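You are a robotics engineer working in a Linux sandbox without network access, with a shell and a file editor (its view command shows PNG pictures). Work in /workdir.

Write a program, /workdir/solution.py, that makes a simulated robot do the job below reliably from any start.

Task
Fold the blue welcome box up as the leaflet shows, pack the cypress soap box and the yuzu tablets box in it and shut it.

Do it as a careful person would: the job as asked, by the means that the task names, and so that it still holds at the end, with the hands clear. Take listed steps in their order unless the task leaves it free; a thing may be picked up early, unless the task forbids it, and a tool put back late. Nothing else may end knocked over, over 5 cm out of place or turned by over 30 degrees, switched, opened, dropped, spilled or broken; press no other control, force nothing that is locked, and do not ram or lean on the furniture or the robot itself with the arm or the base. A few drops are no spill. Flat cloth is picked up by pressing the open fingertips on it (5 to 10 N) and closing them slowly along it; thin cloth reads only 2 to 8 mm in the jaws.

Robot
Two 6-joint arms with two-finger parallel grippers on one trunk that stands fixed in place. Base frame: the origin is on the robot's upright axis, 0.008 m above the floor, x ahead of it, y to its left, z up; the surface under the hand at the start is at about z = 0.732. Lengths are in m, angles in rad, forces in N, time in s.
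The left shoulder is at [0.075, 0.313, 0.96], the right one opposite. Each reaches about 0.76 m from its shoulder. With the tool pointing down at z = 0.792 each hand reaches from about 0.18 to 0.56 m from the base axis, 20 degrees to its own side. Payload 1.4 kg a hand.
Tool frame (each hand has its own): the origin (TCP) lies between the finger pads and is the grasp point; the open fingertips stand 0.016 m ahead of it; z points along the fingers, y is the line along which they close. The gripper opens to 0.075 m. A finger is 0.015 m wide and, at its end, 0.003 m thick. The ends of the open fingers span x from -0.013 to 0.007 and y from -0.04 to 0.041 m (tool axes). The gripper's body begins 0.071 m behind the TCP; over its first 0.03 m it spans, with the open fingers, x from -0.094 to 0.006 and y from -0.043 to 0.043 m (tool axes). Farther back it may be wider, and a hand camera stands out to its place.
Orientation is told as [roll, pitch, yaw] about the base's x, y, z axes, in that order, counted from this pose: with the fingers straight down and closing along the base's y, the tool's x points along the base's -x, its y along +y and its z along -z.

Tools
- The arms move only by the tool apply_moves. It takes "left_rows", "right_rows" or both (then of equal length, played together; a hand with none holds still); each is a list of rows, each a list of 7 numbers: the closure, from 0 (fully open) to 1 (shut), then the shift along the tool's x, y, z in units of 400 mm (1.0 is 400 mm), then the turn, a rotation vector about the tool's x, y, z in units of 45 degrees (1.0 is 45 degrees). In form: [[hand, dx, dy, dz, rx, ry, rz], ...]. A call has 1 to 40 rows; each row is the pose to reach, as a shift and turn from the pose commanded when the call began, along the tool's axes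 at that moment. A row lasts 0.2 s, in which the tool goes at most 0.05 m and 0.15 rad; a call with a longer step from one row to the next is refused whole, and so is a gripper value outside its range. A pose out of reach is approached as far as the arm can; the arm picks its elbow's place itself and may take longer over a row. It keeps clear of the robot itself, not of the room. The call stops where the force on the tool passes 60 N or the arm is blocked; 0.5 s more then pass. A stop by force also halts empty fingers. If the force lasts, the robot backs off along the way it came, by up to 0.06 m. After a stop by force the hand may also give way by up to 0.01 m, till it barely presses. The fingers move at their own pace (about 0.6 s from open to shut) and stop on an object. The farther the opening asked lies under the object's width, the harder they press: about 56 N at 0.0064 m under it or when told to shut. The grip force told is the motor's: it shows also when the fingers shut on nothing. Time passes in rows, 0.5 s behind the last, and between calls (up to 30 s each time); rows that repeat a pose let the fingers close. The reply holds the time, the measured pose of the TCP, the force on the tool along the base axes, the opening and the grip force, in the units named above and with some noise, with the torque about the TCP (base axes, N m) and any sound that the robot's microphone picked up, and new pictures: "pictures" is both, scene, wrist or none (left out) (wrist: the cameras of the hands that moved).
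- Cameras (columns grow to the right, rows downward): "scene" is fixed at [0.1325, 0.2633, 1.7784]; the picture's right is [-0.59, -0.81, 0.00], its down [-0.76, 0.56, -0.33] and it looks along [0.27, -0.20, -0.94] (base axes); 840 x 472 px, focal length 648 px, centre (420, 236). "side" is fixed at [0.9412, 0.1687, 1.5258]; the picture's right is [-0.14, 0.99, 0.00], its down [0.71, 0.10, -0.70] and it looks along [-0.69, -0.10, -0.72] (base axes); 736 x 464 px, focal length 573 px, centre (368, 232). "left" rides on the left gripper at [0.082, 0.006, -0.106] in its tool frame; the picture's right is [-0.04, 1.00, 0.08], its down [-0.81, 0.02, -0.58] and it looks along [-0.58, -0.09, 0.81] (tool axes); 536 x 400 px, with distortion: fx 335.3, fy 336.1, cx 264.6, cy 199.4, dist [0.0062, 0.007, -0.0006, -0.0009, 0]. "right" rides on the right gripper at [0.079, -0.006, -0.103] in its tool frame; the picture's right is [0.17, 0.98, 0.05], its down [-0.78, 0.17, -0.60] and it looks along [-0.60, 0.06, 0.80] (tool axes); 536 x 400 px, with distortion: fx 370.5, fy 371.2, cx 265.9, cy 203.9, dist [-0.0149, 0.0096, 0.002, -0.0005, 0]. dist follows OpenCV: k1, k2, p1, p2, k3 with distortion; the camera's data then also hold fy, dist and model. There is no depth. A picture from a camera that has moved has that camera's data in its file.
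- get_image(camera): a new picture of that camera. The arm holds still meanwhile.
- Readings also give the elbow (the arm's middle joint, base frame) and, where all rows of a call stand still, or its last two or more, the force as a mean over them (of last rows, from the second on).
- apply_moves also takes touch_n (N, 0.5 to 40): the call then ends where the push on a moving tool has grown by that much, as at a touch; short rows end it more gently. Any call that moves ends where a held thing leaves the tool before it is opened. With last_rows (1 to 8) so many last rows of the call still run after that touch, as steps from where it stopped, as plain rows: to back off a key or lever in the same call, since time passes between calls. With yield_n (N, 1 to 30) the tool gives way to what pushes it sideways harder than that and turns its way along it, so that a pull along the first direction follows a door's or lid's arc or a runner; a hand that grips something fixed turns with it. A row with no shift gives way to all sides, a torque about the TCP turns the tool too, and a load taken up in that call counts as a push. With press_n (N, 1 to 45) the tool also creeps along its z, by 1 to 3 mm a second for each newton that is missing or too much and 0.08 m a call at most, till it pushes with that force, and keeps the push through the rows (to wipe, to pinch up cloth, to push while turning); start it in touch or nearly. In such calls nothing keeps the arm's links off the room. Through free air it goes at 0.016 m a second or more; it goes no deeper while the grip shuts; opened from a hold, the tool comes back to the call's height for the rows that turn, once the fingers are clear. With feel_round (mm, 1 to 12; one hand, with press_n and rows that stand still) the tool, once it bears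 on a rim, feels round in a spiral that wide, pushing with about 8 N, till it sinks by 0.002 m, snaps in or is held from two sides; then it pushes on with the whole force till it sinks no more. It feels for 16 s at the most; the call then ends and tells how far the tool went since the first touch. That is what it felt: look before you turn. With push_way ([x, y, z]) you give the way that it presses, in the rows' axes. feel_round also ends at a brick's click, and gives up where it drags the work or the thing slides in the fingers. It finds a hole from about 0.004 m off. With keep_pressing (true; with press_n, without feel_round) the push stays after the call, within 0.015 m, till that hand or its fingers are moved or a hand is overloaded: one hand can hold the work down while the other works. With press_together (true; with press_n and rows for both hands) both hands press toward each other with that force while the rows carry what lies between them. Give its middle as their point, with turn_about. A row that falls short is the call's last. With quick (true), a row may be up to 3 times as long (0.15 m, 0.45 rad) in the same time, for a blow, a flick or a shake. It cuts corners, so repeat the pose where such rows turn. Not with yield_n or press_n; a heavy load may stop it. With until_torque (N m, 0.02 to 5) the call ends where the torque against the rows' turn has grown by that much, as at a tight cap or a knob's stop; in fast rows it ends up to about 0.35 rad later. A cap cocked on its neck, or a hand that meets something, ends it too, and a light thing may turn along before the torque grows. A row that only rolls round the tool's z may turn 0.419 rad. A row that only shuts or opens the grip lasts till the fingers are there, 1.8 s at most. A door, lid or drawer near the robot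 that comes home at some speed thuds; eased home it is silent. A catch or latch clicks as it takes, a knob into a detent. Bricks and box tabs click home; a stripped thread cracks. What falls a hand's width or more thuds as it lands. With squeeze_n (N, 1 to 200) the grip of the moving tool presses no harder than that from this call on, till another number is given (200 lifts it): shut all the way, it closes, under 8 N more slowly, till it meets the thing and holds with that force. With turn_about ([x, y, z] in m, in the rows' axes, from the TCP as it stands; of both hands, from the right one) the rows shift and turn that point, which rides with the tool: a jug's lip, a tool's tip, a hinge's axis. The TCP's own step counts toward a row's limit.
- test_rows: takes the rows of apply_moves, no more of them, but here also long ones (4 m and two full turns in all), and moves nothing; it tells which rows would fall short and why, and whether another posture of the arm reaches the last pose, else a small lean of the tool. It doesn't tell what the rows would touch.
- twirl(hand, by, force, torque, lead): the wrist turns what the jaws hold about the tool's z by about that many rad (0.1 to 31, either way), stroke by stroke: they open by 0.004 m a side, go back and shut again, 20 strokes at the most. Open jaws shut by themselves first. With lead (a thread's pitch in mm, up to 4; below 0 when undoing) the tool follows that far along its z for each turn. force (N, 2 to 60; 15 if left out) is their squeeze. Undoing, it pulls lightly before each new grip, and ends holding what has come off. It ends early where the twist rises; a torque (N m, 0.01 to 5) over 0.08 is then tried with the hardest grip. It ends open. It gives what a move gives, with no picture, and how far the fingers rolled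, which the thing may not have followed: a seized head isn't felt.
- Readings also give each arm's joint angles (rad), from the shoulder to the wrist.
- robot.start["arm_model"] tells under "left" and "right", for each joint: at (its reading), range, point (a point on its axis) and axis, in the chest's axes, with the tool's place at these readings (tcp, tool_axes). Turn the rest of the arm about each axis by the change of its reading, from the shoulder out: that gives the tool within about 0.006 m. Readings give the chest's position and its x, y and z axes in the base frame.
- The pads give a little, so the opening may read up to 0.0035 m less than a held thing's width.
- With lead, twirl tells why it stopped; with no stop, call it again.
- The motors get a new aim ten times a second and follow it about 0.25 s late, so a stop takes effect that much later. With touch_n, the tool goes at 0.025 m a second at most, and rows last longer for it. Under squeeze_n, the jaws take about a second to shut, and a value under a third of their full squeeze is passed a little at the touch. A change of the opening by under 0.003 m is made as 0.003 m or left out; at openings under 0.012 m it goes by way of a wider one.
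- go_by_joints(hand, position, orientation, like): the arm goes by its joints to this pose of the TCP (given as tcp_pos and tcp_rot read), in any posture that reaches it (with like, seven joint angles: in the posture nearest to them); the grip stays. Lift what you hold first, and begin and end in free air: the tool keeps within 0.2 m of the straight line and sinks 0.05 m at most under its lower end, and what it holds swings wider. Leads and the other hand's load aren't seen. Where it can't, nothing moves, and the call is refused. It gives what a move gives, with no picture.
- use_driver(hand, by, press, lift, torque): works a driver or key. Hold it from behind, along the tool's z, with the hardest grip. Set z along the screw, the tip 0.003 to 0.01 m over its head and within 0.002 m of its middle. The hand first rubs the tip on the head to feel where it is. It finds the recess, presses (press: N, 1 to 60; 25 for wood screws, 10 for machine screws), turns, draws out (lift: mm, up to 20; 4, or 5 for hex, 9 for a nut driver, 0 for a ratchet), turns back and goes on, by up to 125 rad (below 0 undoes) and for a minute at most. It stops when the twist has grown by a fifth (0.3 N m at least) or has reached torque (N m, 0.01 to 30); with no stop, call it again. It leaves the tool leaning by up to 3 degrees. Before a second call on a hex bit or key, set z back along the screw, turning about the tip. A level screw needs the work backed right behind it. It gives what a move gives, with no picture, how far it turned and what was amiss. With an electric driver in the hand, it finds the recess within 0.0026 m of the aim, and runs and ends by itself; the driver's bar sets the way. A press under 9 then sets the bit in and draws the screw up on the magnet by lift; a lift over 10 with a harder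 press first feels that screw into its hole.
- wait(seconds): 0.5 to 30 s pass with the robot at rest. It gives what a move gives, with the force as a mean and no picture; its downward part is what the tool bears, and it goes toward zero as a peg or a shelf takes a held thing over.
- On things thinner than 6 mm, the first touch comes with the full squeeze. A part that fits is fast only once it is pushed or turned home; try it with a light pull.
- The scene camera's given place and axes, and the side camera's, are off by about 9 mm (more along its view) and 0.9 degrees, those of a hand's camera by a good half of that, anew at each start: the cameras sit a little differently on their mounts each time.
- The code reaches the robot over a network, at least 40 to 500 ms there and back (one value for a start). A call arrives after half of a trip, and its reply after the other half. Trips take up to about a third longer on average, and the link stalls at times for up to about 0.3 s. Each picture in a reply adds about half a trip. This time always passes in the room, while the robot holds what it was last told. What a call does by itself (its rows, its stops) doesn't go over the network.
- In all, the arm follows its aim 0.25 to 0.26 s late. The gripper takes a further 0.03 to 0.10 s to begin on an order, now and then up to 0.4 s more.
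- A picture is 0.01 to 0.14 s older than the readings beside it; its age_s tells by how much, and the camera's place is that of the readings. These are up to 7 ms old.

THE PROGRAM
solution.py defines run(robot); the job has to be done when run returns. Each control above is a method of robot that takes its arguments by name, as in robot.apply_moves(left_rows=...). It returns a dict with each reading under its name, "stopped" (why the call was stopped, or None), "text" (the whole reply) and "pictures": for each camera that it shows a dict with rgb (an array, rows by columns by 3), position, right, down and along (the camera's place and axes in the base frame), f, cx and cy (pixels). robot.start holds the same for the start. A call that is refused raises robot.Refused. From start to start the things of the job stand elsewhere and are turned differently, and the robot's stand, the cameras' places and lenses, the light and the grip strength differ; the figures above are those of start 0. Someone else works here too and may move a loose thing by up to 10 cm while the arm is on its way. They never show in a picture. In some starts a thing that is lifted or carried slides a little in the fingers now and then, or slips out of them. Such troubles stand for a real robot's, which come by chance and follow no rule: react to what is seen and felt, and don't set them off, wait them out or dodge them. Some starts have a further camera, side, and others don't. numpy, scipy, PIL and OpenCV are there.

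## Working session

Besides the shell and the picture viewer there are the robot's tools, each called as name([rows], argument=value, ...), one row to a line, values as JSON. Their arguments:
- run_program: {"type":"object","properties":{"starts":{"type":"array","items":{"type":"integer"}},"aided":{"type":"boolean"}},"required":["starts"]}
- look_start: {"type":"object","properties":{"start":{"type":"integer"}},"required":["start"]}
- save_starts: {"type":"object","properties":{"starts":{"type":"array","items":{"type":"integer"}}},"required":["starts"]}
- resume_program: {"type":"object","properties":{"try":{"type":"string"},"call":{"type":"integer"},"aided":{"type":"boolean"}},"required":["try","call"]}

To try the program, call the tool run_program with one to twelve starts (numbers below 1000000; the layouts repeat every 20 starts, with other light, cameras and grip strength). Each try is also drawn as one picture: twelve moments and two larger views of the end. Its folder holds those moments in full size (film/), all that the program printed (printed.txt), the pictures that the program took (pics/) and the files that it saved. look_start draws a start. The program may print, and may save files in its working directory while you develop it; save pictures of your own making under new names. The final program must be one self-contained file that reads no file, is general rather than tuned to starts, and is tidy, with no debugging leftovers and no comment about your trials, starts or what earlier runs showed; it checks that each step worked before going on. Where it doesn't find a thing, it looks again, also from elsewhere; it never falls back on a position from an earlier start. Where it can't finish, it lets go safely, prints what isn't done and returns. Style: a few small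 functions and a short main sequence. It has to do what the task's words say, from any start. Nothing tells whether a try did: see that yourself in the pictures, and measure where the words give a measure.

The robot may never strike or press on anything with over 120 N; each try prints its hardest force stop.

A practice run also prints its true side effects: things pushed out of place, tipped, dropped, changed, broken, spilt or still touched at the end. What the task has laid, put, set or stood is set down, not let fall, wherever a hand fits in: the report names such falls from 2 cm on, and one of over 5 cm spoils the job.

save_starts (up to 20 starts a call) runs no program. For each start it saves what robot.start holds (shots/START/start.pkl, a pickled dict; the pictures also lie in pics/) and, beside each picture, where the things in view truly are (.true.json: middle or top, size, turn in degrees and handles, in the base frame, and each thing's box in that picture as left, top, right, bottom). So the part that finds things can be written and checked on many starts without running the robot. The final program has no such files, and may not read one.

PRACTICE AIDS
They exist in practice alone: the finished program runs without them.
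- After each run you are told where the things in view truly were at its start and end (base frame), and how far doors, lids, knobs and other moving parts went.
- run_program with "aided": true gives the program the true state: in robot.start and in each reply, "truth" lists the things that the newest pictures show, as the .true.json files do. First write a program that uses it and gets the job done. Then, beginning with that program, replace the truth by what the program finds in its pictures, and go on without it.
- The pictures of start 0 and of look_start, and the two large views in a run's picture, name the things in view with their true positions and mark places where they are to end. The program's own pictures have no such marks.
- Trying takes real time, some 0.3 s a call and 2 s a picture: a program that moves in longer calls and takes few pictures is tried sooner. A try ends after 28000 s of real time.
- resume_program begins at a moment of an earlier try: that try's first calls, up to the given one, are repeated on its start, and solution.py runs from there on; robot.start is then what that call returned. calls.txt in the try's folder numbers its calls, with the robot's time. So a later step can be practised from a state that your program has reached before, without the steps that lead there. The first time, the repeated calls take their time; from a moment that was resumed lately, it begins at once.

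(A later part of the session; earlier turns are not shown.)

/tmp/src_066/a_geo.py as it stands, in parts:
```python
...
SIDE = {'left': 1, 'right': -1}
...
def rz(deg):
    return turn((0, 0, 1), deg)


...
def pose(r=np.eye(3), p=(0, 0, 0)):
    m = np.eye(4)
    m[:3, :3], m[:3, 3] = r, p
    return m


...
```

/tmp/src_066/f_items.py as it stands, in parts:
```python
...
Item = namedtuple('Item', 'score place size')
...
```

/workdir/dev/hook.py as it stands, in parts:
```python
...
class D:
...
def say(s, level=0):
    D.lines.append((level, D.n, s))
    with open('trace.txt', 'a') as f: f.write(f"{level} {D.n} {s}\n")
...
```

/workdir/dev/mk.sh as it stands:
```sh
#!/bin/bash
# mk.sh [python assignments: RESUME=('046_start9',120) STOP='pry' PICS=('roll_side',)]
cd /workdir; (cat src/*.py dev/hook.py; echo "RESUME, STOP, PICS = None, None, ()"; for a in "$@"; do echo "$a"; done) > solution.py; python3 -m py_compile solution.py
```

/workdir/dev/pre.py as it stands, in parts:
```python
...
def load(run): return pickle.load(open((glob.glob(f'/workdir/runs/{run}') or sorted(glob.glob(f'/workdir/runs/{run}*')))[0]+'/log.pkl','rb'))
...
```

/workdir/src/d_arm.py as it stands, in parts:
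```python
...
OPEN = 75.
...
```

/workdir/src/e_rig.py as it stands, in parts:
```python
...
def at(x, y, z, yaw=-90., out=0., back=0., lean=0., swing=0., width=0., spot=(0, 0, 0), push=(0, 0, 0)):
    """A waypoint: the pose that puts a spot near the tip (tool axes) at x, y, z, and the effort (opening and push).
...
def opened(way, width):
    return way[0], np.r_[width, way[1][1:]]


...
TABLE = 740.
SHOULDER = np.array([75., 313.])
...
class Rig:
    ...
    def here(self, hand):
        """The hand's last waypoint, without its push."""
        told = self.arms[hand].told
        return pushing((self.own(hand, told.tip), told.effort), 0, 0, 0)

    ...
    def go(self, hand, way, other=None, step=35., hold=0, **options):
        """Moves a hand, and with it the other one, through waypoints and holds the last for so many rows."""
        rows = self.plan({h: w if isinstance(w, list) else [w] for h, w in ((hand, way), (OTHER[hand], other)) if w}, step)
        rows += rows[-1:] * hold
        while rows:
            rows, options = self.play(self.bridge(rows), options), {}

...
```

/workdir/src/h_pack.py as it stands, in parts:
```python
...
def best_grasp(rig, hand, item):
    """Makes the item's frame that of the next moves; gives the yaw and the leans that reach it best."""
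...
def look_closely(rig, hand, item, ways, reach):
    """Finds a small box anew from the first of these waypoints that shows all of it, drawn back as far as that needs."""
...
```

```bash
cd /workdir && cat > dev/ws.py <<'EOF'
import pickle,sys
L=pickle.load(open(f'/workdir/runs/{sys.argv[1]}/log.pkl','rb'))
a,b=map(int,sys.argv[2:4])
print(' '.join(f"{e['n']}:{e['ws'][sys.argv[4]]:.1f}" for e in L if e['kind']=='move' and a<=e['n']<=b))
EOF
python3 dev/ws.py 099_start70 60 135 right; python3 dev/ws.py 098_start70 100 120 right; sed -n 120,140p dev/hook.py; cat runs/095_start48/trace.txt | tail -5; tail -c 1500 runs/095_start48/solution.py
```

```text
    except SystemExit: say('STOP')
    except Exception: say('CRASH ' + traceback.format_exc()[-700:].replace('\n', ' // '))
    finally:
        print(D.lines[-1][2], round(time.time() - D.t0), 's')
        pickle.dump(D.states, open('states.pkl', 'wb'))
        pickle.dump(dict(log=D.log, arms={h: dict(vars(a), told=None) for h, a in D.rig.arms.items()}), open('log.pkl', 'wb'))
FIX, ONCE, FINE, DO = {}, False, (), None
1 558 <module>+18 || l 0,1,5 e0,1,0
1 559 <module>+17 || l 0,1,5 e0,1,0
1 560 <module>+18 || l 0,1,5 e0,1,0
0 560 X sq4 51.6:5.6>51.3/0.0 50.6:5.8>50.4/0.0 49.6:5.5>48.3/0.1 48.6:5.7>48.3/0.0 47.6:5.8>47.8/2.4
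0 560 STOP
-1][2], round(time.time() - D.t0), 's')
        pickle.dump(D.states, open('states.pkl', 'wb'))
        pickle.dump(dict(log=D.log, arms={h: dict(vars(a), told=None) for h, a in D.rig.arms.items()}), open('log.pkl', 'wb'))
FIX, ONCE, FINE, DO = {}, False, (), None
RESUME, STOP, PICS = None, None, ()
RESUME=('094_start48',420)
DO=r'''item = Item(1, pose(p=(551,355,TABLE)), np.array([88,44]))
hand='left'
x, y = item.place[:2, 3] - SHOULDER * (1, SIDE[hand])
rig.frame = pose(rz(np.degrees(np.arctan2(y, x))), item.place[:3, 3])
way = max((at(-45 - 1.5 * lean, 0, 130, yaw=0, lean=lean, width=OPEN) for lean in (0, 10, 20, 30)), key=lambda way: min(5, D.rig.room('left', way)))
for reach in (120, 25):
    rig.go(hand, way, hold=1)
    found = find_items(rig.view(hand), item.place[:3, 3], reach)
    item = found[0]
    grasp = best_grasp(rig, hand, item)
    way = at(0, 0, 60, width=OPEN, **grasp)
rig.go(hand, [way, at(0, 0, 5, width=OPEN, **grasp)], step=15)
a=rig.arms[hand]
for sq,thr,st in ((3,2.3,.5),(3,2.3,1),(2,1.7,1),(4,2.3,1)):
  for ph in (0,.3,.65):
    o=[]
    for width in np.arange(51+ph,38,-st):
        rig.go(hand, opened(rig.here(hand), width + 6), hold=1, squeeze_n=200); w0=a.width
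        rig.go(hand, opened(rig.here(hand), width), hold=2, squeeze_n=sq)
        o.append(f'{width:.1f}:{w0-width:.1f}>{a.width:.1f}/{a.grip:.1f}')
        if a.grip>thr or 'crack' in rig.heard: break
    say(f'X sq{sq} '+' '.join(o[-5:]))
    if 'crack' in rig.heard: raise SystemExit
'''Traceback (most recent call last):
  File "/workdir/dev/ws.py", line 4, in <module>
    print(' '.join(f"{e['n']}:{e['ws'][sys.argv[4]]:.1f}" for e in L if e['kind']=='move' and a<=e['n']<=b))
          ~~~~~~~~^^^^^^^^^^^^^^^^^^^^^^^^^^^^^^^^^^^^^^^^^^^^^^^^^^^^^^^^^^^^^^^^^^^^^^^^^^^^^^^^^^^^^^^^^
  File "/workdir/dev/ws.py", line 4, in <genexpr>
    print(' '.join(f"{e['n']}:{e['ws'][sys.argv[4]]:.1f}" for e in L if e['kind']=='move' and a<=e['n']<=b))
                                                                        ~^^^^^^^^
TypeError: string indices must be integers, not 'str'
Traceback (most recent call last):
  File "/workdir/dev/ws.py", line 4, in <module>
    print(' '.join(f"{e['n']}:{e['ws'][sys.argv[4]]:.1f}" for e in L if e['kind']=='move' and a<=e['n']<=b))
          ~~~~~~~~^^^^^^^^^^^^^^^^^^^^^^^^^^^^^^^^^^^^^^^^^^^^^^^^^^^^^^^^^^^^^^^^^^^^^^^^^^^^^^^^^^^^^^^^^
  File "/workdir/dev/ws.py", line 4, in <genexpr>
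    print(' '.join(f"{e['n']}:{e['ws'][sys.argv[4]]:.1f}" for e in L if e['kind']=='move' and a<=e['n']<=b))
                                                                        ~^^^^^^^^
TypeError: string indices must be integers, not 'str'
```

```bash
cd /workdir && sed -i "s/log.pkl','rb'))/log.pkl','rb'))['log']/" dev/ws.py; python3 dev/ws.py 099_start70 60 135 right; python3 dev/ws.py 098_start70 100 120 right; grep " X " runs/095_start48/trace.txt; sed -n 60,76p runs/099_start70/calls.txt;  grep -v "^1 .*grip_gently+" runs/099_start70/trace.txt
```

```text
64:75.0 66:75.0 68:75.0 69:63.9 70:57.9 71:63.9 72:57.0 73:63.9 74:58.2 75:63.3 76:57.3 77:63.0 78:57.0 79:63.0 80:56.1 81:62.1 82:56.1 83:62.1 84:56.1 85:62.1 86:56.4 87:61.2 88:55.2 89:61.2 90:54.3 91:61.2 92:55.2 93:61.2 94:55.2 95:60.3 96:54.3 97:60.3 98:54.3 99:60.3 100:53.1 101:60.0 102:54.0 103:60.0 104:54.0 105:59.1 106:53.4 107:59.1 108:53.1 109:59.1 110:53.4 111:58.5 112:52.5 113:58.5 114:51.6 115:58.5 116:52.8 117:57.6 118:51.6 119:57.6 120:51.3 121:57.3 122:51.6 123:57.6 124:51.6 125:56.7 126:51.3 127:57.3 128:50.4 129:50.4 130:50.4 131:50.4 132:57.3 133:75.0
100:52.8 101:59.7 102:53.7 103:58.8 104:52.8 105:58.8 106:53.1 107:59.1 108:53.1 109:58.2 110:51.3 111:58.2 112:52.5 113:57.6 114:51.6 115:57.6 116:51.3 117:51.3 118:50.7 119:60.6 120:73.5
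0 437 X sq3 50.5:6.3>49.9/0.2 50.0:5.9>49.9/0.1 49.5:5.5>49.0/0.1 49.0:6.0>49.0/0.0 48.5:5.6>47.6/3.2
0 455 X sq3 49.3:6.4>48.8/0.1 48.8:5.9>48.1/1.2 48.3:5.8>48.1/0.6 47.8:6.3>48.3/0.1 47.3:5.8>47.6/2.6
0 473 X sq3 49.6:5.5>49.2/0.1 49.1:6.0>48.3/0.2 48.6:5.7>48.5/0.1 48.1:6.4>48.5/0.1 47.6:6.0>47.4/5.2
0 483 X sq3 51.0:6.5>50.4/0.0 50.0:6.4>49.5/0.0 49.0:6.4>48.3/0.0 48.0:6.5>47.8/1.9 47.0:5.9>47.6/3.7
0 494 X sq3 51.3:6.2>50.6/0.1 50.3:6.3>49.7/0.0 49.3:6.4>49.7/0.0 48.3:6.2>48.5/0.1 47.3:6.3>46.9/10.5
0 504 X sq3 51.6:6.4>52.0/0.1 50.6:6.2>50.8/0.2 49.6:6.2>49.9/0.0 48.6:6.4>49.2/0.1 47.6:5.8>47.8/2.8
0 512 X sq2 51.0:5.8>50.8/0.0 50.0:5.9>49.9/0.0 49.0:5.7>48.8/0.0 48.0:5.8>47.6/4.1
0 520 X sq2 51.3:6.2>51.5/0.0 50.3:6.3>49.7/0.0 49.3:6.4>49.7/0.1 48.3:6.4>48.1/2.3
0 530 X sq2 51.6:6.6>51.1/0.0 50.6:6.4>50.1/0.0 49.6:6.4>50.1/0.1 48.6:6.5>49.2/0.2 47.6:5.5>47.6/3.3
0 540 X sq4 51.0:5.8>49.7/0.0 50.0:5.7>49.7/0.1 49.0:5.7>48.8/0.0 48.0:5.6>48.1/1.9 47.0:6.1>47.6/3.5
0 550 X sq4 51.3:6.4>51.7/0.0 50.3:6.5>50.6/0.1 49.3:6.4>48.8/0.1 48.3:6.4>48.1/1.7 47.3:5.8>47.4/6.6
0 560 X sq4 51.6:5.6>51.3/0.0 50.6:5.8>50.4/0.0 49.6:5.5>48.3/0.1 48.6:5.7>48.3/0.0 47.6:5.8>47.8/2.4
60 107.2 s get_image
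61 110.8 s get_image
62 114.4 s get_image
63 114.8 s get_image
64 119.0 s apply_moves
65 119.2 s get_image
66 123.0 s apply_moves
67 123.2 s get_image
68 126.0 s apply_moves
69 127.3 s apply_moves
70 128.6 s apply_moves
71 129.9 s apply_moves
72 131.4 s apply_moves
73 132.6 s apply_moves
74 134.1 s apply_moves
75 135.4 s apply_moves
76 136.8 s apply_moves
1 58 park+2 || l -179,530,211 e1,0,1 r -179,530,211 e1,0,1 0.1
0 61   spot 1.11@561,348 e0,2,-2 | 0.54@576,-112 e0,0,1
0 61 set_aside 
1 64 look_closely+4 || r -77,0,132 e-2,0,2 0.1
0 65   near 0.62@578,-112 e0,-2,1
1 66 look_closely+4 || r -36,1,62 e1,-1,2 0.1
0 67   near 0.48@579,-113 e-1,-3,1
1 68 take+8 || r 1,1,8 e1,1,3 0.0
1 129 take+10 || r -2,-5,8 e-2,-5,-12 54.4
1 130 set_aside+4 || r -5,0,12 e-5,0,-8 53.9
1 131 set_down+2 || r 0,-1,10 e0,-1,5 54.7
1 132 set_down+4 || r -1,0,90 e-1,0,-5 0.0
1 133 park+2 || l -106,226,175 e-1,1,0 r -103,226,174 e2,1,-1 0.1
0 133 STOP
```

```bash
cd /workdir && cat dev/do.sh; dev/do.sh 098_start70 57 <<'EOF'
item = Item(1, pose(rz(88), p=(578,-112,TABLE)), np.array([80,52]))
hand='right'
x, y = item.place[:2, 3] - SHOULDER * (1, SIDE[hand])
rig.frame = pose(rz(np.degrees(np.arctan2(y, x))), item.place[:3, 3])
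high = [at(-45 - 1.5 * lean, 0, 130, yaw=0, lean=lean, width=OPEN) for lean in (0, 10, 20, 30)]
item = look_closely(rig, hand, item, high, 120)
item = look_closely(rig, hand, item, [at(0, 0, 60, width=OPEN, **best_grasp(rig, hand, item))], 25)
grasp = best_grasp(rig, hand, item)
for z in (60,5): rig.go(hand, at(0, 0, z, width=OPEN, **grasp), step=15)
a=rig.arms[hand]
for sq in (5,3,200):
  for width in np.arange(52.5,48.4,-.5):
    o=[]
    for k in range(5):
        rig.go(hand, opened(rig.here(hand), width + 6), hold=1, squeeze_n=200); w0=a.width
        rig.go(hand, opened(rig.here(hand), width), hold=2, squeeze_n=sq)
        o.append(f'{w0-width:.1f}>{a.width:.1f}/{a.grip:.1f}')
    say(f'X sq{sq} {width:.1f}: '+' '.join(o))
EOF
```

```text
#!/bin/bash
# do.sh RUN call [assignments] <<< code : resumes and runs the code with rig
r=$1; n=$2; shift 2; /workdir/dev/mk.sh "RESUME=('$r',$n)" "DO=r'''$(cat)
'''" "$@"
```

resume_program(try="098_start70", call=57, aided=true)

```text
start 70: the program ran to its end; ended at 512 s after 278 calls; force stops 0; side effects: gift soap is still touched; picture: runs/100_start70/film.png
truly, at the start (base frame, m): blue welcome box middle [0.394, 0.13, 0.739], turned -95.0 degrees; cypress soap box middle [0.581, -0.092, 0.746], turned 88.0 degrees; blue welcome box inside top [0.398, 0.13, 0.74], turned -95.0 degrees; yuzu tablets box middle [0.56, 0.368, 0.745], turned 99.0 degrees; blue welcome box left inner wall middle [0.411, 0.316, 0.739], turned to -0.0 degrees (shut 90.0, open 0.0); blue welcome box left front ear middle [0.326, 0.249, 0.739], turned to -0.0 degrees (shut 90.0, open 0.0); blue welcome box left wall top middle [0.408, 0.284, 0.739], turned to -0.0 degrees (shut 90.0, open 0.0); blue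 welcome box left outer wall middle [0.405, 0.252, 0.739], turned to -0.0 degrees (shut 90.0, open 0.0); blue welcome box right inner wall middle [0.377, -0.055, 0.739], turned to -0.0 degrees (shut 90.0, open 0.0); blue welcome box right wall top middle [0.38, -0.024, 0.739], turned to -0.0 degrees (shut 90.0, open 0.0)
truly, at the end (base frame, m): blue welcome box middle [0.394, 0.13, 0.739], turned -95.0 degrees; cypress soap box middle [0.583, -0.088, 0.746], turned 90.0 degrees; blue welcome box inside top [0.398, 0.13, 0.74], turned -95.0 degrees; yuzu tablets box middle [0.56, 0.368, 0.745], turned 99.0 degrees; blue welcome box right lid wing middle [0.544, 0.013, 0.739], turned to 0.0 degrees (shut 90.0, open 0.0); blue welcome box right back ear middle [0.463, 0.011, 0.739], turned to 0.0 degrees (shut 90.0, open 0.0); blue welcome box right inner wall middle [0.377, -0.055, 0.739], turned to -0.0 degrees (shut 90.0, open 0.0); blue welcome box tuck flap middle [0.628, 0.109, 0.739], turned to -0.0 degrees (shut 90.0, open 0.0); blue welcome box right wall top middle [0.38, -0.024, 0.739], turned to -0.0 degrees (shut 90.0, open 0.0); blue welcome box lid middle [0.553, 0.116, 0.739], turned to -0.0 degrees (shut 90.0, open 0.0); blue welcome box right outer wall middle [0.383, 0.008, 0.739], turned to -0.0 degrees (shut 90.0, open 0.0); blue welcome box back wall middle [0.474, 0.123, 0.739], turned to -0.0 degrees (shut 90.0, open 0.0); blue welcome box right front ear middle [0.305, 0.026, 0.739], turned to -0.0 degrees (shut 90.0, open 0.0); blue welcome box left lid wing middle [0.563, 0.218, 0.739], turned to 0.0 degrees (shut 90.0, open 0.0); blue welcome box left back ear middle [0.483, 0.235, 0.739], turned to 0.0 degrees (shut 90.0, open 0.0); blue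 welcome box front wall middle [0.314, 0.138, 0.739], turned to 0.0 degrees (shut 90.0, open 0.0)
truly, parts that move: blue welcome box left inner wall turns from 90 (shut) to 0 (open) degrees: -0 at the start, -0 to -0 on the way, -0 at the end; blue welcome box left front ear turns from 90 (shut) to 0 (open) degrees: -0 at the start, -0 to -0 on the way, -0 at the end; blue welcome box left wall top turns from 90 (shut) to 0 (open) degrees: -0 at the start, -0 to -0 on the way, -0 at the end; blue welcome box left outer wall turns from 90 (shut) to 0 (open) degrees: -0 at the start, -0 to -0 on the way, -0 at the end; blue welcome box right inner wall turns from 90 (shut) to 0 (open) degrees: -0 at the start, -0 to -0 on the way, -0 at the end; blue welcome box right wall top turns from 90 (shut) to 0 (open) degrees: -0 at the start, -0 to -0 on the way, -0 at the end; blue welcome box right lid wing turns from 90 (shut) to 0 (open) degrees: 0 at the start, 0 to 0 on the way, 0 at the end; blue welcome box right back ear turns from 90 (shut) to 0 (open) degrees: 0 at the start, 0 to 0 on the way, 0 at the end
STOP 316 s
```

```bash
cd /workdir && grep "^0 " runs/100_start70/trace.txt
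```

```text
0 59   near 0.63@578,-112 e0,-2,1
0 61   near 0.49@579,-113 e-1,-3,1
0 73 X sq5 52.5: 6.6>53.1/0.1 5.4>52.2/0.1 5.7>52.2/0.0 5.7>52.2/0.0 5.7>52.2/0.0
0 83 X sq5 52.0: 6.2>51.3/1.0 6.5>51.6/0.3 5.6>51.6/0.1 5.6>51.6/0.1 5.6>51.6/0.1
0 93 X sq5 51.5: 6.1>51.6/0.0 6.1>51.6/0.0 6.1>51.6/0.0 6.1>51.9/0.1 6.4>51.3/2.5
0 103 X sq5 51.0: 6.3>51.3/0.9 6.3>51.6/0.1 5.7>50.7/6.7 5.7>50.7/5.8 5.7>51.3/1.0
0 113 X sq5 50.5: 5.6>51.0/4.2 6.5>50.1/54.0 5.6>51.0/4.6 5.6>51.0/5.1 6.5>51.0/5.6
0 124 X sq5 50.0: 5.8>50.1/55.8 6.1>50.7/9.7 5.8>51.0/7.2 5.8>51.0/5.6 5.8>51.0/5.7
0 134 X sq5 49.5: 6.3>51.0/4.9 6.6>51.0/6.6 6.3>51.0/5.0 5.7>51.0/8.5 6.3>51.0/6.1
0 144 X sq5 49.0: 5.9>51.0/6.7 5.9>51.0/6.5 5.9>51.0/7.7 5.9>50.7/9.5 5.9>51.0/6.4
0 154 X sq5 48.5: 6.4>51.0/5.9 6.4>50.7/9.1 6.4>51.0/6.7 6.4>51.0/6.9 6.4>51.0/7.3
0 164 X sq3 52.5: 6.6>53.1/0.1 6.6>53.1/0.0 5.7>52.2/0.0 5.7>52.2/0.1 5.7>52.2/0.0
0 174 X sq3 52.0: 6.2>51.3/0.1 6.5>51.3/0.3 6.5>52.5/0.1 6.5>52.5/0.1 6.5>52.5/0.0
0 184 X sq3 51.5: 6.1>51.6/0.1 6.1>51.6/0.1 6.1>51.6/0.0 6.1>51.0/3.6 5.5>51.3/0.8
0 194 X sq3 51.0: 6.3>51.6/0.0 6.6>51.0/3.9 6.0>51.3/0.1 6.3>51.3/0.2 6.3>51.6/0.1
0 204 X sq3 50.5: 6.2>51.3/3.2 5.6>51.0/4.8 5.6>51.0/5.6 5.6>50.7/9.7 6.2>51.0/7.3
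0 214 X sq3 50.0: 6.1>51.0/7.1 6.1>51.0/6.2 6.1>51.0/6.1 6.1>51.0/4.6 6.1>51.0/5.4
0 224 X sq3 49.5: 5.4>51.0/7.2 6.6>51.0/6.4 5.4>51.0/6.0 6.6>51.0/6.3 5.4>51.0/6.4
0 234 X sq3 49.0: 5.9>51.0/6.2 5.9>51.3/1.8 6.2>51.0/5.9 5.9>51.0/4.8 5.9>51.0/6.8
0 244 X sq3 48.5: 6.4>51.0/6.8 6.4>51.0/7.2 6.4>51.0/6.3 6.4>51.0/6.9 6.4>51.0/6.9
0 254 X sq200 52.5: 6.6>53.1/0.1 6.6>53.1/0.0 6.6>53.1/0.2 6.6>53.1/0.0 6.6>53.1/0.1
0 264 X sq200 52.0: 5.9>51.9/0.1 5.9>51.9/0.0 5.9>51.9/0.1 5.9>51.9/0.1 5.9>51.9/0.1
0 274 X sq200 51.5: 6.4>51.9/0.0 6.4>51.9/0.0 6.4>51.9/0.1 6.4>51.9/0.0 6.4>51.9/0.0
0 284 X sq200 51.0: 6.0>51.3/2.0 6.3>51.3/0.8 6.3>51.6/0.3 6.6>51.6/0.6 6.6>51.6/0.0
0 295 X sq200 50.5: 5.9>50.4/55.8 5.9>51.0/4.9 5.6>51.0/6.1 5.6>51.0/6.1 5.6>51.0/5.5
0 305 X sq200 50.0: 6.1>51.0/7.7 6.1>51.0/6.8 6.1>51.0/6.9 5.8>50.4/58.2 6.4>51.0/6.8
0 315 X sq200 49.5: 6.3>50.7/15.5 6.0>50.7/14.9 6.3>50.7/14.9 6.0>50.7/15.0 6.0>50.4/15.6
0 325 X sq200 49.0: 5.6>50.7/17.1 5.6>50.7/16.6 5.6>50.7/16.6 5.6>50.7/16.2 5.6>50.7/16.5
0 335 X sq200 48.5: 6.1>50.4/21.6 5.8>50.7/22.1 6.1>50.4/22.3 6.1>50.4/22.0 5.8>50.4/21.4
0 335 STOP
```

```bash
cd /workdir; cat > dev/grip_pre.txt <<'EOF'
item = Item(1, pose(rz(88), p=(578,-112,TABLE)), np.array([80,52]))
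hand='right'
x, y = item.place[:2, 3] - SHOULDER * (1, SIDE[hand])
rig.frame = pose(rz(np.degrees(np.arctan2(y, x))), item.place[:3, 3])
high = [at(-45 - 1.5 * lean, 0, 130, yaw=0, lean=lean, width=OPEN) for lean in (0, 10, 20, 30)]
item = look_closely(rig, hand, item, high, 120)
item = look_closely(rig, hand, item, [at(0, 0, 60, width=OPEN, **best_grasp(rig, hand, item))], 25)
grasp = best_grasp(rig, hand, item)
for z in (60,5): rig.go(hand, at(0, 0, z, width=OPEN, **grasp), step=15)
a=rig.arms[hand]
EOF
(cat dev/grip_pre.txt; cat <<'EOF'
rng=np.random.default_rng(1)
for sq,hold,n in ((3,2,150),(5,2,50),(5,0,50),(200,0,40)):
    o=[]
    for width in np.sort(rng.uniform(49.7,51.2,n)):
        rig.go(hand, opened(rig.here(hand), width + 6), hold=1, squeeze_n=200); w0=a.width; t0=D.reply['time']
        rig.go(hand, opened(rig.here(hand), width), hold=hold, squeeze_n=sq); g=a.grip; dt=D.reply['time']-t0
        s=f'{width:.2f}:{g:.0f}'
        if hold==0:
            rig.go(hand, rig.here(hand), hold=1); s+=f'>{a.grip:.0f}'
        o.append(s+(f'({dt:.1f}s)' if a.grip>20 or len(o)%10==0 else ''))
    say(f'X sq{sq} hold{hold}: '+' '.join(o))
EOF
) | dev/do.sh 098_start70 57
```

```text
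(no output)
```

resume_program(try="098_start70", call=57, aided=true)

```text
start 70: the program ran to its end; ended at 1055 s after 710 calls; force stops 0; side effects: gift soap is still touched; picture: runs/101_start70/film.png
truly, at the start (base frame, m): blue welcome box middle [0.394, 0.13, 0.739], turned -95.0 degrees; cypress soap box middle [0.581, -0.092, 0.746], turned 88.0 degrees; blue welcome box inside top [0.398, 0.13, 0.74], turned -95.0 degrees; yuzu tablets box middle [0.56, 0.368, 0.745], turned 99.0 degrees; blue welcome box left inner wall middle [0.411, 0.316, 0.739], turned to -0.0 degrees (shut 90.0, open 0.0); blue welcome box left front ear middle [0.326, 0.249, 0.739], turned to -0.0 degrees (shut 90.0, open 0.0); blue welcome box left wall top middle [0.408, 0.284, 0.739], turned to -0.0 degrees (shut 90.0, open 0.0); blue welcome box left outer wall middle [0.405, 0.252, 0.739], turned to -0.0 degrees (shut 90.0, open 0.0); blue welcome box right inner wall middle [0.377, -0.055, 0.739], turned to -0.0 degrees (shut 90.0, open 0.0); blue welcome box right wall top middle [0.38, -0.024, 0.739], turned to -0.0 degrees (shut 90.0, open 0.0)
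truly, at the end (base frame, m): blue welcome box middle [0.394, 0.13, 0.739], turned -95.0 degrees; cypress soap box middle [0.582, -0.07, 0.746], turned 91.0 degrees; blue welcome box inside top [0.398, 0.13, 0.74], turned -95.0 degrees; yuzu tablets box middle [0.56, 0.368, 0.745], turned 99.0 degrees; blue welcome box right lid wing middle [0.544, 0.013, 0.739], turned to 0.0 degrees (shut 90.0, open 0.0); blue welcome box right back ear middle [0.463, 0.011, 0.739], turned to 0.0 degrees (shut 90.0, open 0.0); blue welcome box right inner wall middle [0.377, -0.055, 0.739], turned to -0.0 degrees (shut 90.0, open 0.0); blue welcome box tuck flap middle [0.628, 0.109, 0.739], turned to -0.0 degrees (shut 90.0, open 0.0); blue welcome box right wall top middle [0.38, -0.024, 0.739], turned to -0.0 degrees (shut 90.0, open 0.0); blue welcome box lid middle [0.553, 0.116, 0.739], turned to -0.0 degrees (shut 90.0, open 0.0); blue welcome box right outer wall middle [0.383, 0.008, 0.739], turned to -0.0 degrees (shut 90.0, open 0.0); blue welcome box back wall middle [0.474, 0.123, 0.739], turned to -0.0 degrees (shut 90.0, open 0.0); blue welcome box right front ear middle [0.305, 0.026, 0.739], turned to -0.0 degrees (shut 90.0, open 0.0); blue welcome box left lid wing middle [0.563, 0.218, 0.739], turned to 0.0 degrees (shut 90.0, open 0.0); blue welcome box left back ear middle [0.483, 0.235, 0.739], turned to 0.0 degrees (shut 90.0, open 0.0); blue welcome box front wall middle [0.314, 0.138, 0.739], turned to 0.0 degrees (shut 90.0, open 0.0)
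truly, parts that move: blue welcome box left inner wall turns from 90 (shut) to 0 (open) degrees: -0 at the start, -0 to -0 on the way, -0 at the end; blue welcome box left front ear turns from 90 (shut) to 0 (open) degrees: -0 at the start, -0 to -0 on the way, -0 at the end; blue welcome box left wall top turns from 90 (shut) to 0 (open) degrees: -0 at the start, -0 to -0 on the way, -0 at the end; blue welcome box left outer wall turns from 90 (shut) to 0 (open) degrees: -0 at the start, -0 to -0 on the way, -0 at the end; blue welcome box right inner wall turns from 90 (shut) to 0 (open) degrees: -0 at the start, -0 to -0 on the way, -0 at the end; blue welcome box right wall top turns from 90 (shut) to 0 (open) degrees: -0 at the start, -0 to -0 on the way, -0 at the end; blue welcome box right lid wing turns from 90 (shut) to 0 (open) degrees: 0 at the start, 0 to 0 on the way, 0 at the end; blue welcome box right back ear turns from 90 (shut) to 0 (open) degrees: 0 at the start, 0 to 0 on the way, 0 at the end
STOP 811 s
```

```bash
cd /workdir && grep "^0 " runs/101_start70/trace.txt
```

```text
0 59   near 0.65@578,-112 e0,-2,1
0 61   near 0.49@579,-113 e-1,-3,1
0 374 X sq3 hold2: 49.71:6(1.6s) 49.71:4 49.74:5 49.74:6 49.76:6 49.79:7 49.79:7 49.81:6 49.82:6 49.82:5 49.86:6(1.6s) 49.86:7 49.87:7 49.89:6 49.90:6 49.90:6 49.92:6 49.92:6 49.92:5 49.93:5 49.94:6(1.8s) 49.95:6 49.97:18 49.99:5 49.99:7 49.99:56(3.1s) 50.00:6 50.01:6 50.02:7 50.02:7 50.02:6(1.5s) 50.06:57(3.1s) 50.07:6 50.09:56(3.0s) 50.09:4 50.09:6 50.09:6 50.09:6 50.11:6 50.12:6 50.12:6(1.5s) 50.12:4 50.13:5 50.14:6 50.15:6 50.17:6 50.17:6 50.17:6 50.18:6 50.19:6 50.21:5(1.5s) 50.25:5 50.25:5 50.26:4 50.26:5 50.27:10 50.29:3 50.30:5 50.31:4 50.33:6 50.33:5(1.5s) 50.33:56(3.0s) 50.33:57(2.9s) 50.35:56(2.8s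) 50.37:6 50.38:6 50.38:6 50.39:5 50.41:5 50.42:5 50.43:6(1.5s) 50.43:6 50.45:5 50.46:5 50.46:6 50.47:5 50.47:7 50.47:10 50.49:55(2.4s) 50.49:4 50.51:5(1.5s) 50.51:5 50.52:56(2.7s) 50.52:10 50.57:2 50.58:10 50.58:6 50.59:6 50.60:53(1.8s) 50.62:10 50.64:54(3.2s) 50.65:10 50.65:2 50.66:4 50.66:6 50.67:54(1.5s) 50.68:8 50.69:3 50.70:5 50.71:54(1.3s) 50.72:5(1.6s) 50.73:6 50.74:2 50.75:5 50.78:54(1.6s) 50.79:53(2.4s) 50.79:3 50.79:6 50.83:5 50.83:5 50.83:2(1.3s) 50.84:13 50.84:6 50.85:6 50.85:6 50.86:14 50.87:2 50.88:13 50.88:3 50.88:0 50.89:13(1.5s) 50.90:3 50.91:0 50.92:0 50.93:0 50.94:0 50.94:0 50.94:4 50.95:0 50.95:0 50.96:8(1.5s) 50.96:6 50.98:2 50.98:5 50.99:1 51.00:4 51.01:2 51.03:0 51.04:1 51.08:0 51.08:0(1.5s) 51.08:4 51.12:5 51.13:4 51.14:2 51.15:4 51.15:1 51.16:1 51.17:0 51.19:0
0 482 X sq5 hold2: 49.73:6(2.1s) 49.73:7 49.74:7 49.89:7 49.89:7 49.98:5 50.00:7 50.01:56(3.2s) 50.03:5 50.05:7 50.09:57(3.6s) 50.13:4 50.14:56(2.9s) 50.16:4 50.16:10 50.24:55(2.8s) 50.24:4 50.26:57(3.1s) 50.27:2 50.27:6 50.29:5(1.5s) 50.29:5 50.29:5 50.30:4 50.36:5 50.37:3 50.42:10 50.44:54(2.8s) 50.46:10 50.48:55(2.9s) 50.61:4(1.3s) 50.64:54(1.5s) 50.65:5 50.66:54(2.3s) 50.74:5 50.80:5 50.82:2 50.84:4 50.84:54(1.5s) 50.91:13 50.96:2(1.6s) 50.97:1 50.97:4 51.06:2 51.11:0 51.15:0 51.16:0 51.16:1 51.18:0 51.20:0
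0 638 X sq5 hold0: 49.73:22>7(1.4s) 49.75:6>6 49.77:9>7 49.81:11>7 49.84:6>5 49.85:5>4 49.88:4>4 49.90:4>5 49.92:6>5 49.93:10>7 49.94:22>7(1.3s) 49.96:6>5 49.98:6>6 49.99:4>4 50.08:5>5 50.09:6>6 50.10:6>6 50.11:11>58(1.2s) 50.13:4>5 50.13:10>58(1.1s) 50.24:4>4(0.9s) 50.28:9>57(0.9s) 50.38:4>4 50.47:6>6 50.49:5>5 50.51:5>5 50.51:55>55(3.4s) 50.54:5>5 50.56:10>10 50.60:7>7 50.60:54>54(2.8s) 50.61:3>3 50.62:53>54(2.3s) 50.68:55>55(1.1s) 50.71:5>5 50.71:55>54(2.3s) 50.78:10>9 50.80:14>14 50.81:2>3 50.86:4>5 50.87:1>2(1.1s) 50.89:14>14 50.89:4>3 50.97:14>14 50.99:6>7 51.11:6>6 51.13:6>5 51.13:2>2 51.14:1>1 51.14:0>0
0 767 X sq200 hold0: 49.73:8>9(0.9s) 49.73:12>12 49.75:12>12 49.75:12>12 49.79:12>13 49.82:8>8 49.82:11>12 49.84:7>7 49.84:8>8 49.87:7>7 49.88:7>8(1.7s) 49.90:7>8 49.93:56>57(1.1s) 50.02:56>56(4.2s) 50.17:57>58(1.7s) 50.21:57>57(1.9s) 50.21:58>57(2.0s) 50.28:56>56(1.9s) 50.28:57>57(1.7s) 50.32:56>56(2.3s) 50.33:56>56(3.2s) 50.34:58>58(1.2s) 50.39:56>56(2.3s) 50.40:56>56(2.3s) 50.61:5>5 50.62:6>5 50.63:55>55(1.3s) 50.65:4>4 50.71:55>55(1.3s) 50.73:6>5 50.74:55>55(1.4s) 50.83:5>5 50.88:55>54(0.9s) 50.91:13>13 50.94:3>2 51.01:1>1 51.03:0>0 51.07:0>0 51.09:13>13 51.14:3>3
0 767 STOP
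```

```bash
cd /workdir; cat src/f_items.py; sed -n 1,25p dev/lk.py; ls runs | grep -E "^09[0-3]"; grep -h " X " runs/09[0-3]*/trace.txt | cut -c1-700 | head -40
```

```text
# ---------------------------------------------------------------- finding the small boxes

LENGTHS, WIDTHS, HEIGHT = range(68, 101, 4), range(44, 57, 4), 17.
Item = namedtuple('Item', 'score place size')


def surfaces(view):
    """A picture's colours on a log scale, how much each pixel looks like wood, and how much like a pale carton."""
    rgb = view.pic['rgb'].astype(np.float32)
    light = rgb.sum(2) + 30
    wood = np.clip((-view.tint / light - .06) / .04, 0, 1)
    pale = np.clip(5 * light / np.average(light, weights=wood + 1e-6) - 2, 0, 1) * (view.blue < .6)
    return np.log(rgb + 30), wood, pale.astype(np.float32)


def edge_maps(image):
    """How clearly an edge runs across the rows, and across the columns, at each cell of an image."""
    down, right = (norm(cv2.Sobel(cv2.blur(image, size), cv2.CV_32F, *order), axis=2) / 8
                   for size, order in (((3, 1), (0, 1)), ((1, 3), (1, 0))))
    return [np.maximum(a - 2 * b - .01, 0) / (a + .02) for a, b in ((down, right), (right, down))]


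def item_scores(view, maps, frame, grid):
    """For each point of a grid, how well a small box along the frame's x fits there, and its best length and width."""
    (colours, wood, pale), camera = maps, inv(frame) @ view.camera
    high, low = (project(view.pic, camera, grid + (0, 0, z)) for z in (HEIGHT, 0))
    inner, outer = (cv2.boxFilter(sample(wood, low), -1, size, normalize=False) for size in ((39, 59), (53, 73)))
    score, sizes = (outer - inner) / (53 * 73 - 39 * 59) * cv2.blur(sample(pale, high), (19, 31)), []
    edges, toward = [edge_maps(sample(colours, uv)) for uv in (high, low)], camera[:3, 3] - grid
    for axis, spans, side in ((0, LENGTHS, WIDTHS[0]), (1, WIDTHS, LENGTHS[0])):
        top, foot = (uniform_filter1d(m[axis], int(side / CELL) + 1, 1 - axis) for m in edges)
        ahead, behind = (top + .4 * foot * (s * toward[..., axis] > .15 * toward[..., 2]) for s in (1, -1))
        pairs = np.array([np.roll(ahead, -k, axis) * np.roll(behind, k, axis) for k in np.int32(np.divide(spans, 2 * CELL))])
        score *= np.sqrt(np.abs(pairs.max(0)))
        sizes.append(np.take(spans, pairs.argmax(0)))
    return score, np.stack(sizes, -1)


def apart(items):
    """The items, the clearest first, without those that overlap a clearer one."""
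    kept = []
    for item in sorted(items, key=lambda i: -i.score):
        if all(gap(item.place, other.place)[0] > 55 for other in kept):
            kept.append(item)
    return kept


def find_items(view, centre, reach):
    """What looks like a small box on the table within reach of a point."""
    steps, maps, found = np.arange(-reach - 70, reach + 70, CELL), surfaces(view), []
    grid = np.stack(np.meshgrid(steps, steps, 0., indexing='ij'), -1)[:, :, 0]
    for deg in range(0, 180, 4):
        frame = pose(rz(deg), (*centre[:2], TABLE))
        score, sizes = item_scores(view, maps, frame, grid)
        peaks = (score > .12) & (score == cv2.dilate(score, np.ones((25, 25)))) & (norm(grid, axis=2) < reach)
        found += [Item(s, frame @ pose(p=p), size) for s, p, size in zip(score[peaks], grid[peaks], sizes[peaks])]
    return apart(found)


def spot_items(rig, count):
    """That many small boxes outside of the big one, as the scene camera and the hands' cameras see them together."""
    for way in (AWAY, at(-80, 380, 230, yaw=0, width=OPEN), at(-100, 260, 230, yaw=-30, width=OPEN)):
        rig.park(way)
        scene, seen = rig.view('scene'), []
        for hand in HANDS:
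            seen += [item for view in (scene, rig.view(hand)) for item in find_items(view, (450, 280 * SIDE[hand]), 350)
                     if item.place[1, 3] * SIDE[hand] > 0 and gap(item.place, rig.place)[0] > 80]
        items = apart(item._replace(score=sum(i.score for i in seen if gap(i.place, item.place)[0] < 15)) for item in seen)
        if len(items) >= count and items[count - 1].score > .4:
            return items[:count]
    raise Trouble('a small box is not to be seen')
# lk.py RUN n,n [t|e]: overlays of the looks ending at these calls (truth or estimate)
exec(open('/workdir/dev/pre.py').read())
O=[]
for e,V in looks(sys.argv[1]):
    if e['n'] in eval(sys.argv[2]+','):
        f=e['tfolds'] if sys.argv[3:]!=['e'] else e['folds']
        O+=[overlay(v,e['place'],f,(440,330),text=str(e['n'])) for v in V]
grid(O,3)
090_start50
091_start45
092_start53
093_start58
```

```bash
cd /workdir && (cat dev/grip_pre.txt; cat <<'EOF'
for sq in (3,6):
    o=[]
    for width in np.arange(54,57.6,.06):
        rig.go(hand, opened(rig.here(hand), 66), hold=1, squeeze_n=200)
        rig.go(hand, opened(rig.here(hand), width), hold=1); w0=a.width; t0=D.reply['time']
        rig.go(hand, opened(rig.here(hand), 0), hold=0, squeeze_n=sq); g=a.grip; dt=D.reply['time']-t0
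        rig.go(hand, rig.here(hand), hold=5)
        o.append((w0,f'{w0:.1f}[{w0-width:+.1f}]:{g:.0f}>{a.grip:.0f}'))
    say(f'X sq{sq} {dt:.1f}s: '+' '.join(s for _,s in sorted(o)))
EOF
) | dev/do.sh 098_start70 57
```

```text
(no output)
```

resume_program(try="098_start70", call=57, aided=true)

```text
start 70: the program ran to its end; ended at 866 s after 494 calls; force stops 0; side effects: gift soap is still touched; picture: runs/102_start70/film.png
truly, at the start (base frame, m): blue welcome box middle [0.394, 0.13, 0.739], turned -95.0 degrees; cypress soap box middle [0.581, -0.092, 0.746], turned 88.0 degrees; blue welcome box inside top [0.398, 0.13, 0.74], turned -95.0 degrees; yuzu tablets box middle [0.56, 0.368, 0.745], turned 99.0 degrees; blue welcome box left inner wall middle [0.411, 0.316, 0.739], turned to -0.0 degrees (shut 90.0, open 0.0); blue welcome box left front ear middle [0.326, 0.249, 0.739], turned to -0.0 degrees (shut 90.0, open 0.0); blue welcome box left wall top middle [0.408, 0.284, 0.739], turned to -0.0 degrees (shut 90.0, open 0.0); blue welcome box left outer wall middle [0.405, 0.252, 0.739], turned to -0.0 degrees (shut 90.0, open 0.0); blue welcome box right inner wall middle [0.377, -0.055, 0.739], turned to -0.0 degrees (shut 90.0, open 0.0); blue welcome box right wall top middle [0.38, -0.024, 0.739], turned to -0.0 degrees (shut 90.0, open 0.0)
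truly, at the end (base frame, m): blue welcome box middle [0.394, 0.13, 0.739], turned -95.0 degrees; cypress soap box middle [0.583, -0.085, 0.746], turned 89.0 degrees; blue welcome box inside top [0.398, 0.13, 0.74], turned -95.0 degrees; yuzu tablets box middle [0.56, 0.368, 0.745], turned 99.0 degrees; blue welcome box right lid wing middle [0.544, 0.013, 0.739], turned to 0.0 degrees (shut 90.0, open 0.0); blue welcome box right back ear middle [0.463, 0.011, 0.739], turned to 0.0 degrees (shut 90.0, open 0.0); blue welcome box right inner wall middle [0.377, -0.055, 0.739], turned to -0.0 degrees (shut 90.0, open 0.0); blue welcome box tuck flap middle [0.628, 0.109, 0.739], turned to -0.0 degrees (shut 90.0, open 0.0); blue welcome box right wall top middle [0.38, -0.024, 0.739], turned to -0.0 degrees (shut 90.0, open 0.0); blue welcome box lid middle [0.553, 0.116, 0.739], turned to -0.0 degrees (shut 90.0, open 0.0); blue welcome box right outer wall middle [0.383, 0.008, 0.739], turned to -0.0 degrees (shut 90.0, open 0.0); blue welcome box back wall middle [0.474, 0.123, 0.739], turned to -0.0 degrees (shut 90.0, open 0.0); blue welcome box right front ear middle [0.305, 0.026, 0.739], turned to -0.0 degrees (shut 90.0, open 0.0); blue welcome box left lid wing middle [0.563, 0.218, 0.739], turned to 0.0 degrees (shut 90.0, open 0.0); blue welcome box left back ear middle [0.483, 0.235, 0.739], turned to 0.0 degrees (shut 90.0, open 0.0); blue welcome box front wall middle [0.314, 0.138, 0.739], turned to 0.0 degrees (shut 90.0, open 0.0)
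truly, parts that move: blue welcome box left inner wall turns from 90 (shut) to 0 (open) degrees: -0 at the start, -0 to -0 on the way, -0 at the end; blue welcome box left front ear turns from 90 (shut) to 0 (open) degrees: -0 at the start, -0 to -0 on the way, -0 at the end; blue welcome box left wall top turns from 90 (shut) to 0 (open) degrees: -0 at the start, -0 to -0 on the way, -0 at the end; blue welcome box left outer wall turns from 90 (shut) to 0 (open) degrees: -0 at the start, -0 to -0 on the way, -0 at the end; blue welcome box right inner wall turns from 90 (shut) to 0 (open) degrees: -0 at the start, -0 to -0 on the way, -0 at the end; blue welcome box right wall top turns from 90 (shut) to 0 (open) degrees: -0 at the start, -0 to -0 on the way, -0 at the end; blue welcome box right lid wing turns from 90 (shut) to 0 (open) degrees: 0 at the start, 0 to 0 on the way, 0 at the end; blue welcome box right back ear turns from 90 (shut) to 0 (open) degrees: 0 at the start, 0 to 0 on the way, 0 at the end
STOP 628 s
```

```bash
cd /workdir && grep "^0 " runs/102_start70/trace.txt; grep "^0 " runs/098_start48/trace.txt | grep -A4 "put_in"; grep -h crack runs/*/trace.txt | head -20; grep -l crack runs/*/trace.txt | tr '\n' ' '
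```

```text
0 59   near 0.65@578,-112 e0,-2,1
0 61   near 0.50@579,-113 e-1,-3,1
0 307 X sq3 2.0s: 53.7[-0.5]:3>2 54.0[+0.0]:3>2 54.0[-0.1]:6>6 54.0[-0.2]:7>7 54.0[-0.4]:2>2 54.0[-0.4]:8>8 54.3[+0.2]:7>7 54.3[-0.0]:7>8 54.3[-0.5]:7>7 54.9[+0.1]:8>8 54.9[+0.2]:2>2 54.9[+0.2]:6>7 54.9[+0.3]:9>7 54.9[+0.4]:5>6 54.9[+0.4]:7>7 54.9[-0.0]:22>7 54.9[-0.1]:7>6 54.9[-0.1]:7>7 54.9[-0.2]:22>7 54.9[-0.2]:2>2 54.9[-0.4]:7>7 54.9[-0.4]:7>7 54.9[-0.5]:7>6 54.9[-0.5]:7>7 54.9[-0.6]:7>7 55.2[-0.0]:6>6 55.8[+0.2]:7>7 55.8[-0.3]:7>6 55.8[-0.4]:6>6 55.8[-0.5]:6>7 56.1[+0.1]:4>5 56.1[+0.1]:7>6 56.1[+0.2]:6>6 56.1[+0.2]:6>6 56.1[+0.3]:4>5 56.1[+0.4]:5>6 56.1[+0.4]:6>6 56.1[+0.5]:6>6 56.1[-0.1]:5>6 56.1[-0.2]:7>6 56.1[-0.5]:5>5 56.7[+0.2]:2>2 56.7[-0.4]:2>2 57.0[+0.1]:1>2 57.0[+0.1]:7>7 57.0[+0.2]:6>5 57.0[+0.3]:2>2 57.0[+0.4]:7>7 57.0[+0.5]:6>6 57.0[+0.6]:7>7 57.0[-0.0]:6>7 57.0[-0.1]:8>7 57.0[-0.2]:2>3 57.0[-0.3]:7>6 57.0[-0.4]:6>6 57.0[-0.4]:6>6 57.0[-0.5]:8>7 57.3[+0.1]:4>4 57.3[+0.5]:7>7 57.9[+0.3]:7>7 57.9[+0.4]:7>6
0 551 X sq6 1.5s: 53.7[-0.3]:7>7 53.7[-0.5]:7>7 54.0[-0.1]:6>6 54.0[-0.1]:6>6 54.0[-0.2]:7>7 54.6[+0.1]:7>7 54.6[+0.2]:7>8 54.6[-0.0]:7>7 54.6[-0.1]:7>7 54.6[-0.4]:7>7 54.6[-0.5]:7>7 54.9[+0.1]:7>7 54.9[+0.1]:8>7 54.9[+0.2]:10>10 54.9[+0.4]:10>10 54.9[+0.5]:10>10 54.9[+0.6]:11>11 54.9[-0.0]:11>11 54.9[-0.1]:11>11 54.9[-0.2]:10>10 54.9[-0.4]:7>7 54.9[-0.5]:9>9 55.8[+0.1]:10>11 55.8[+0.1]:5>6 55.8[+0.2]:10>11 55.8[+0.2]:7>7 55.8[+0.3]:5>5 55.8[+0.4]:7>7 55.8[+0.5]:5>6 55.8[+0.6]:6>7 55.8[-0.0]:7>7 55.8[-0.1]:6>6 55.8[-0.1]:7>7 55.8[-0.3]:6>6 55.8[-0.4]:7>6 56.1[+0.1]:10>10 56.1[+0.1]:6>6 56.1[-0.1]:6>6 56.1[-0.2]:6>6 56.1[-0.2]:6>6 56.1[-0.3]:6>6 56.7[-0.5]:7>7 57.0[+0.1]:7>7 57.0[+0.1]:7>8 57.0[+0.2]:6>6 57.0[+0.2]:7>7 57.0[+0.3]:7>7 57.0[+0.4]:7>7 57.0[+0.4]:7>7 57.0[+0.5]:7>6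 57.0[+0.5]:7>7 57.0[-0.0]:7>7 57.0[-0.1]:6>6 57.0[-0.1]:8>7 57.0[-0.2]:8>7 57.0[-0.3]:7>7 57.9[+0.3]:11>10 57.9[+0.4]:7>7 57.9[+0.4]:7>8 57.9[+0.5]:7>7 57.9[+0.5]:8>7
0 551 STOP
0 349 put_in 0
0 351   near 0.63@467,-299 e0,0,0
0 353   near 0.45@468,-298 e-1,1,0
0 409   look 380,0,1 e0,0,0 
0 414   c 12,0,-89 z3 t0 y 173,356,-83 z0 t0
--
0 423 put_in 1
0 425   near 0.73@549,355 e0,-1,-1
0 427   near 0.45@549,358 e-3,0,-1
0 517   look 377,-1,0 e0,0,0 
0 522   c 10,0,-89 z3 t0 y 9,-3,-91 z20 t0
0 319 ! take+15 heard: crack
0 348 ! take+15 heard: crack
0 348 ! <module>+17 heard: crack
0 351 ! <module>+20 heard: crack
0 515 ! grip_gently+3 heard: crack
0 358 ! <module>+19 heard: crack
0 442 ! <module>+25 heard: crack
0 487 ! <module>+27 heard: crack
0 453 ! grip_gently+4 heard: crack
runs/055_start0/trace.txt runs/081_start50/trace.txt runs/083_start50/trace.txt runs/084_start50/trace.txt runs/086_start50/trace.txt runs/087_start50/trace.txt runs/089_start50/trace.txt runs/090_start50/trace.txt runs/094_start48/trace.txt 
```

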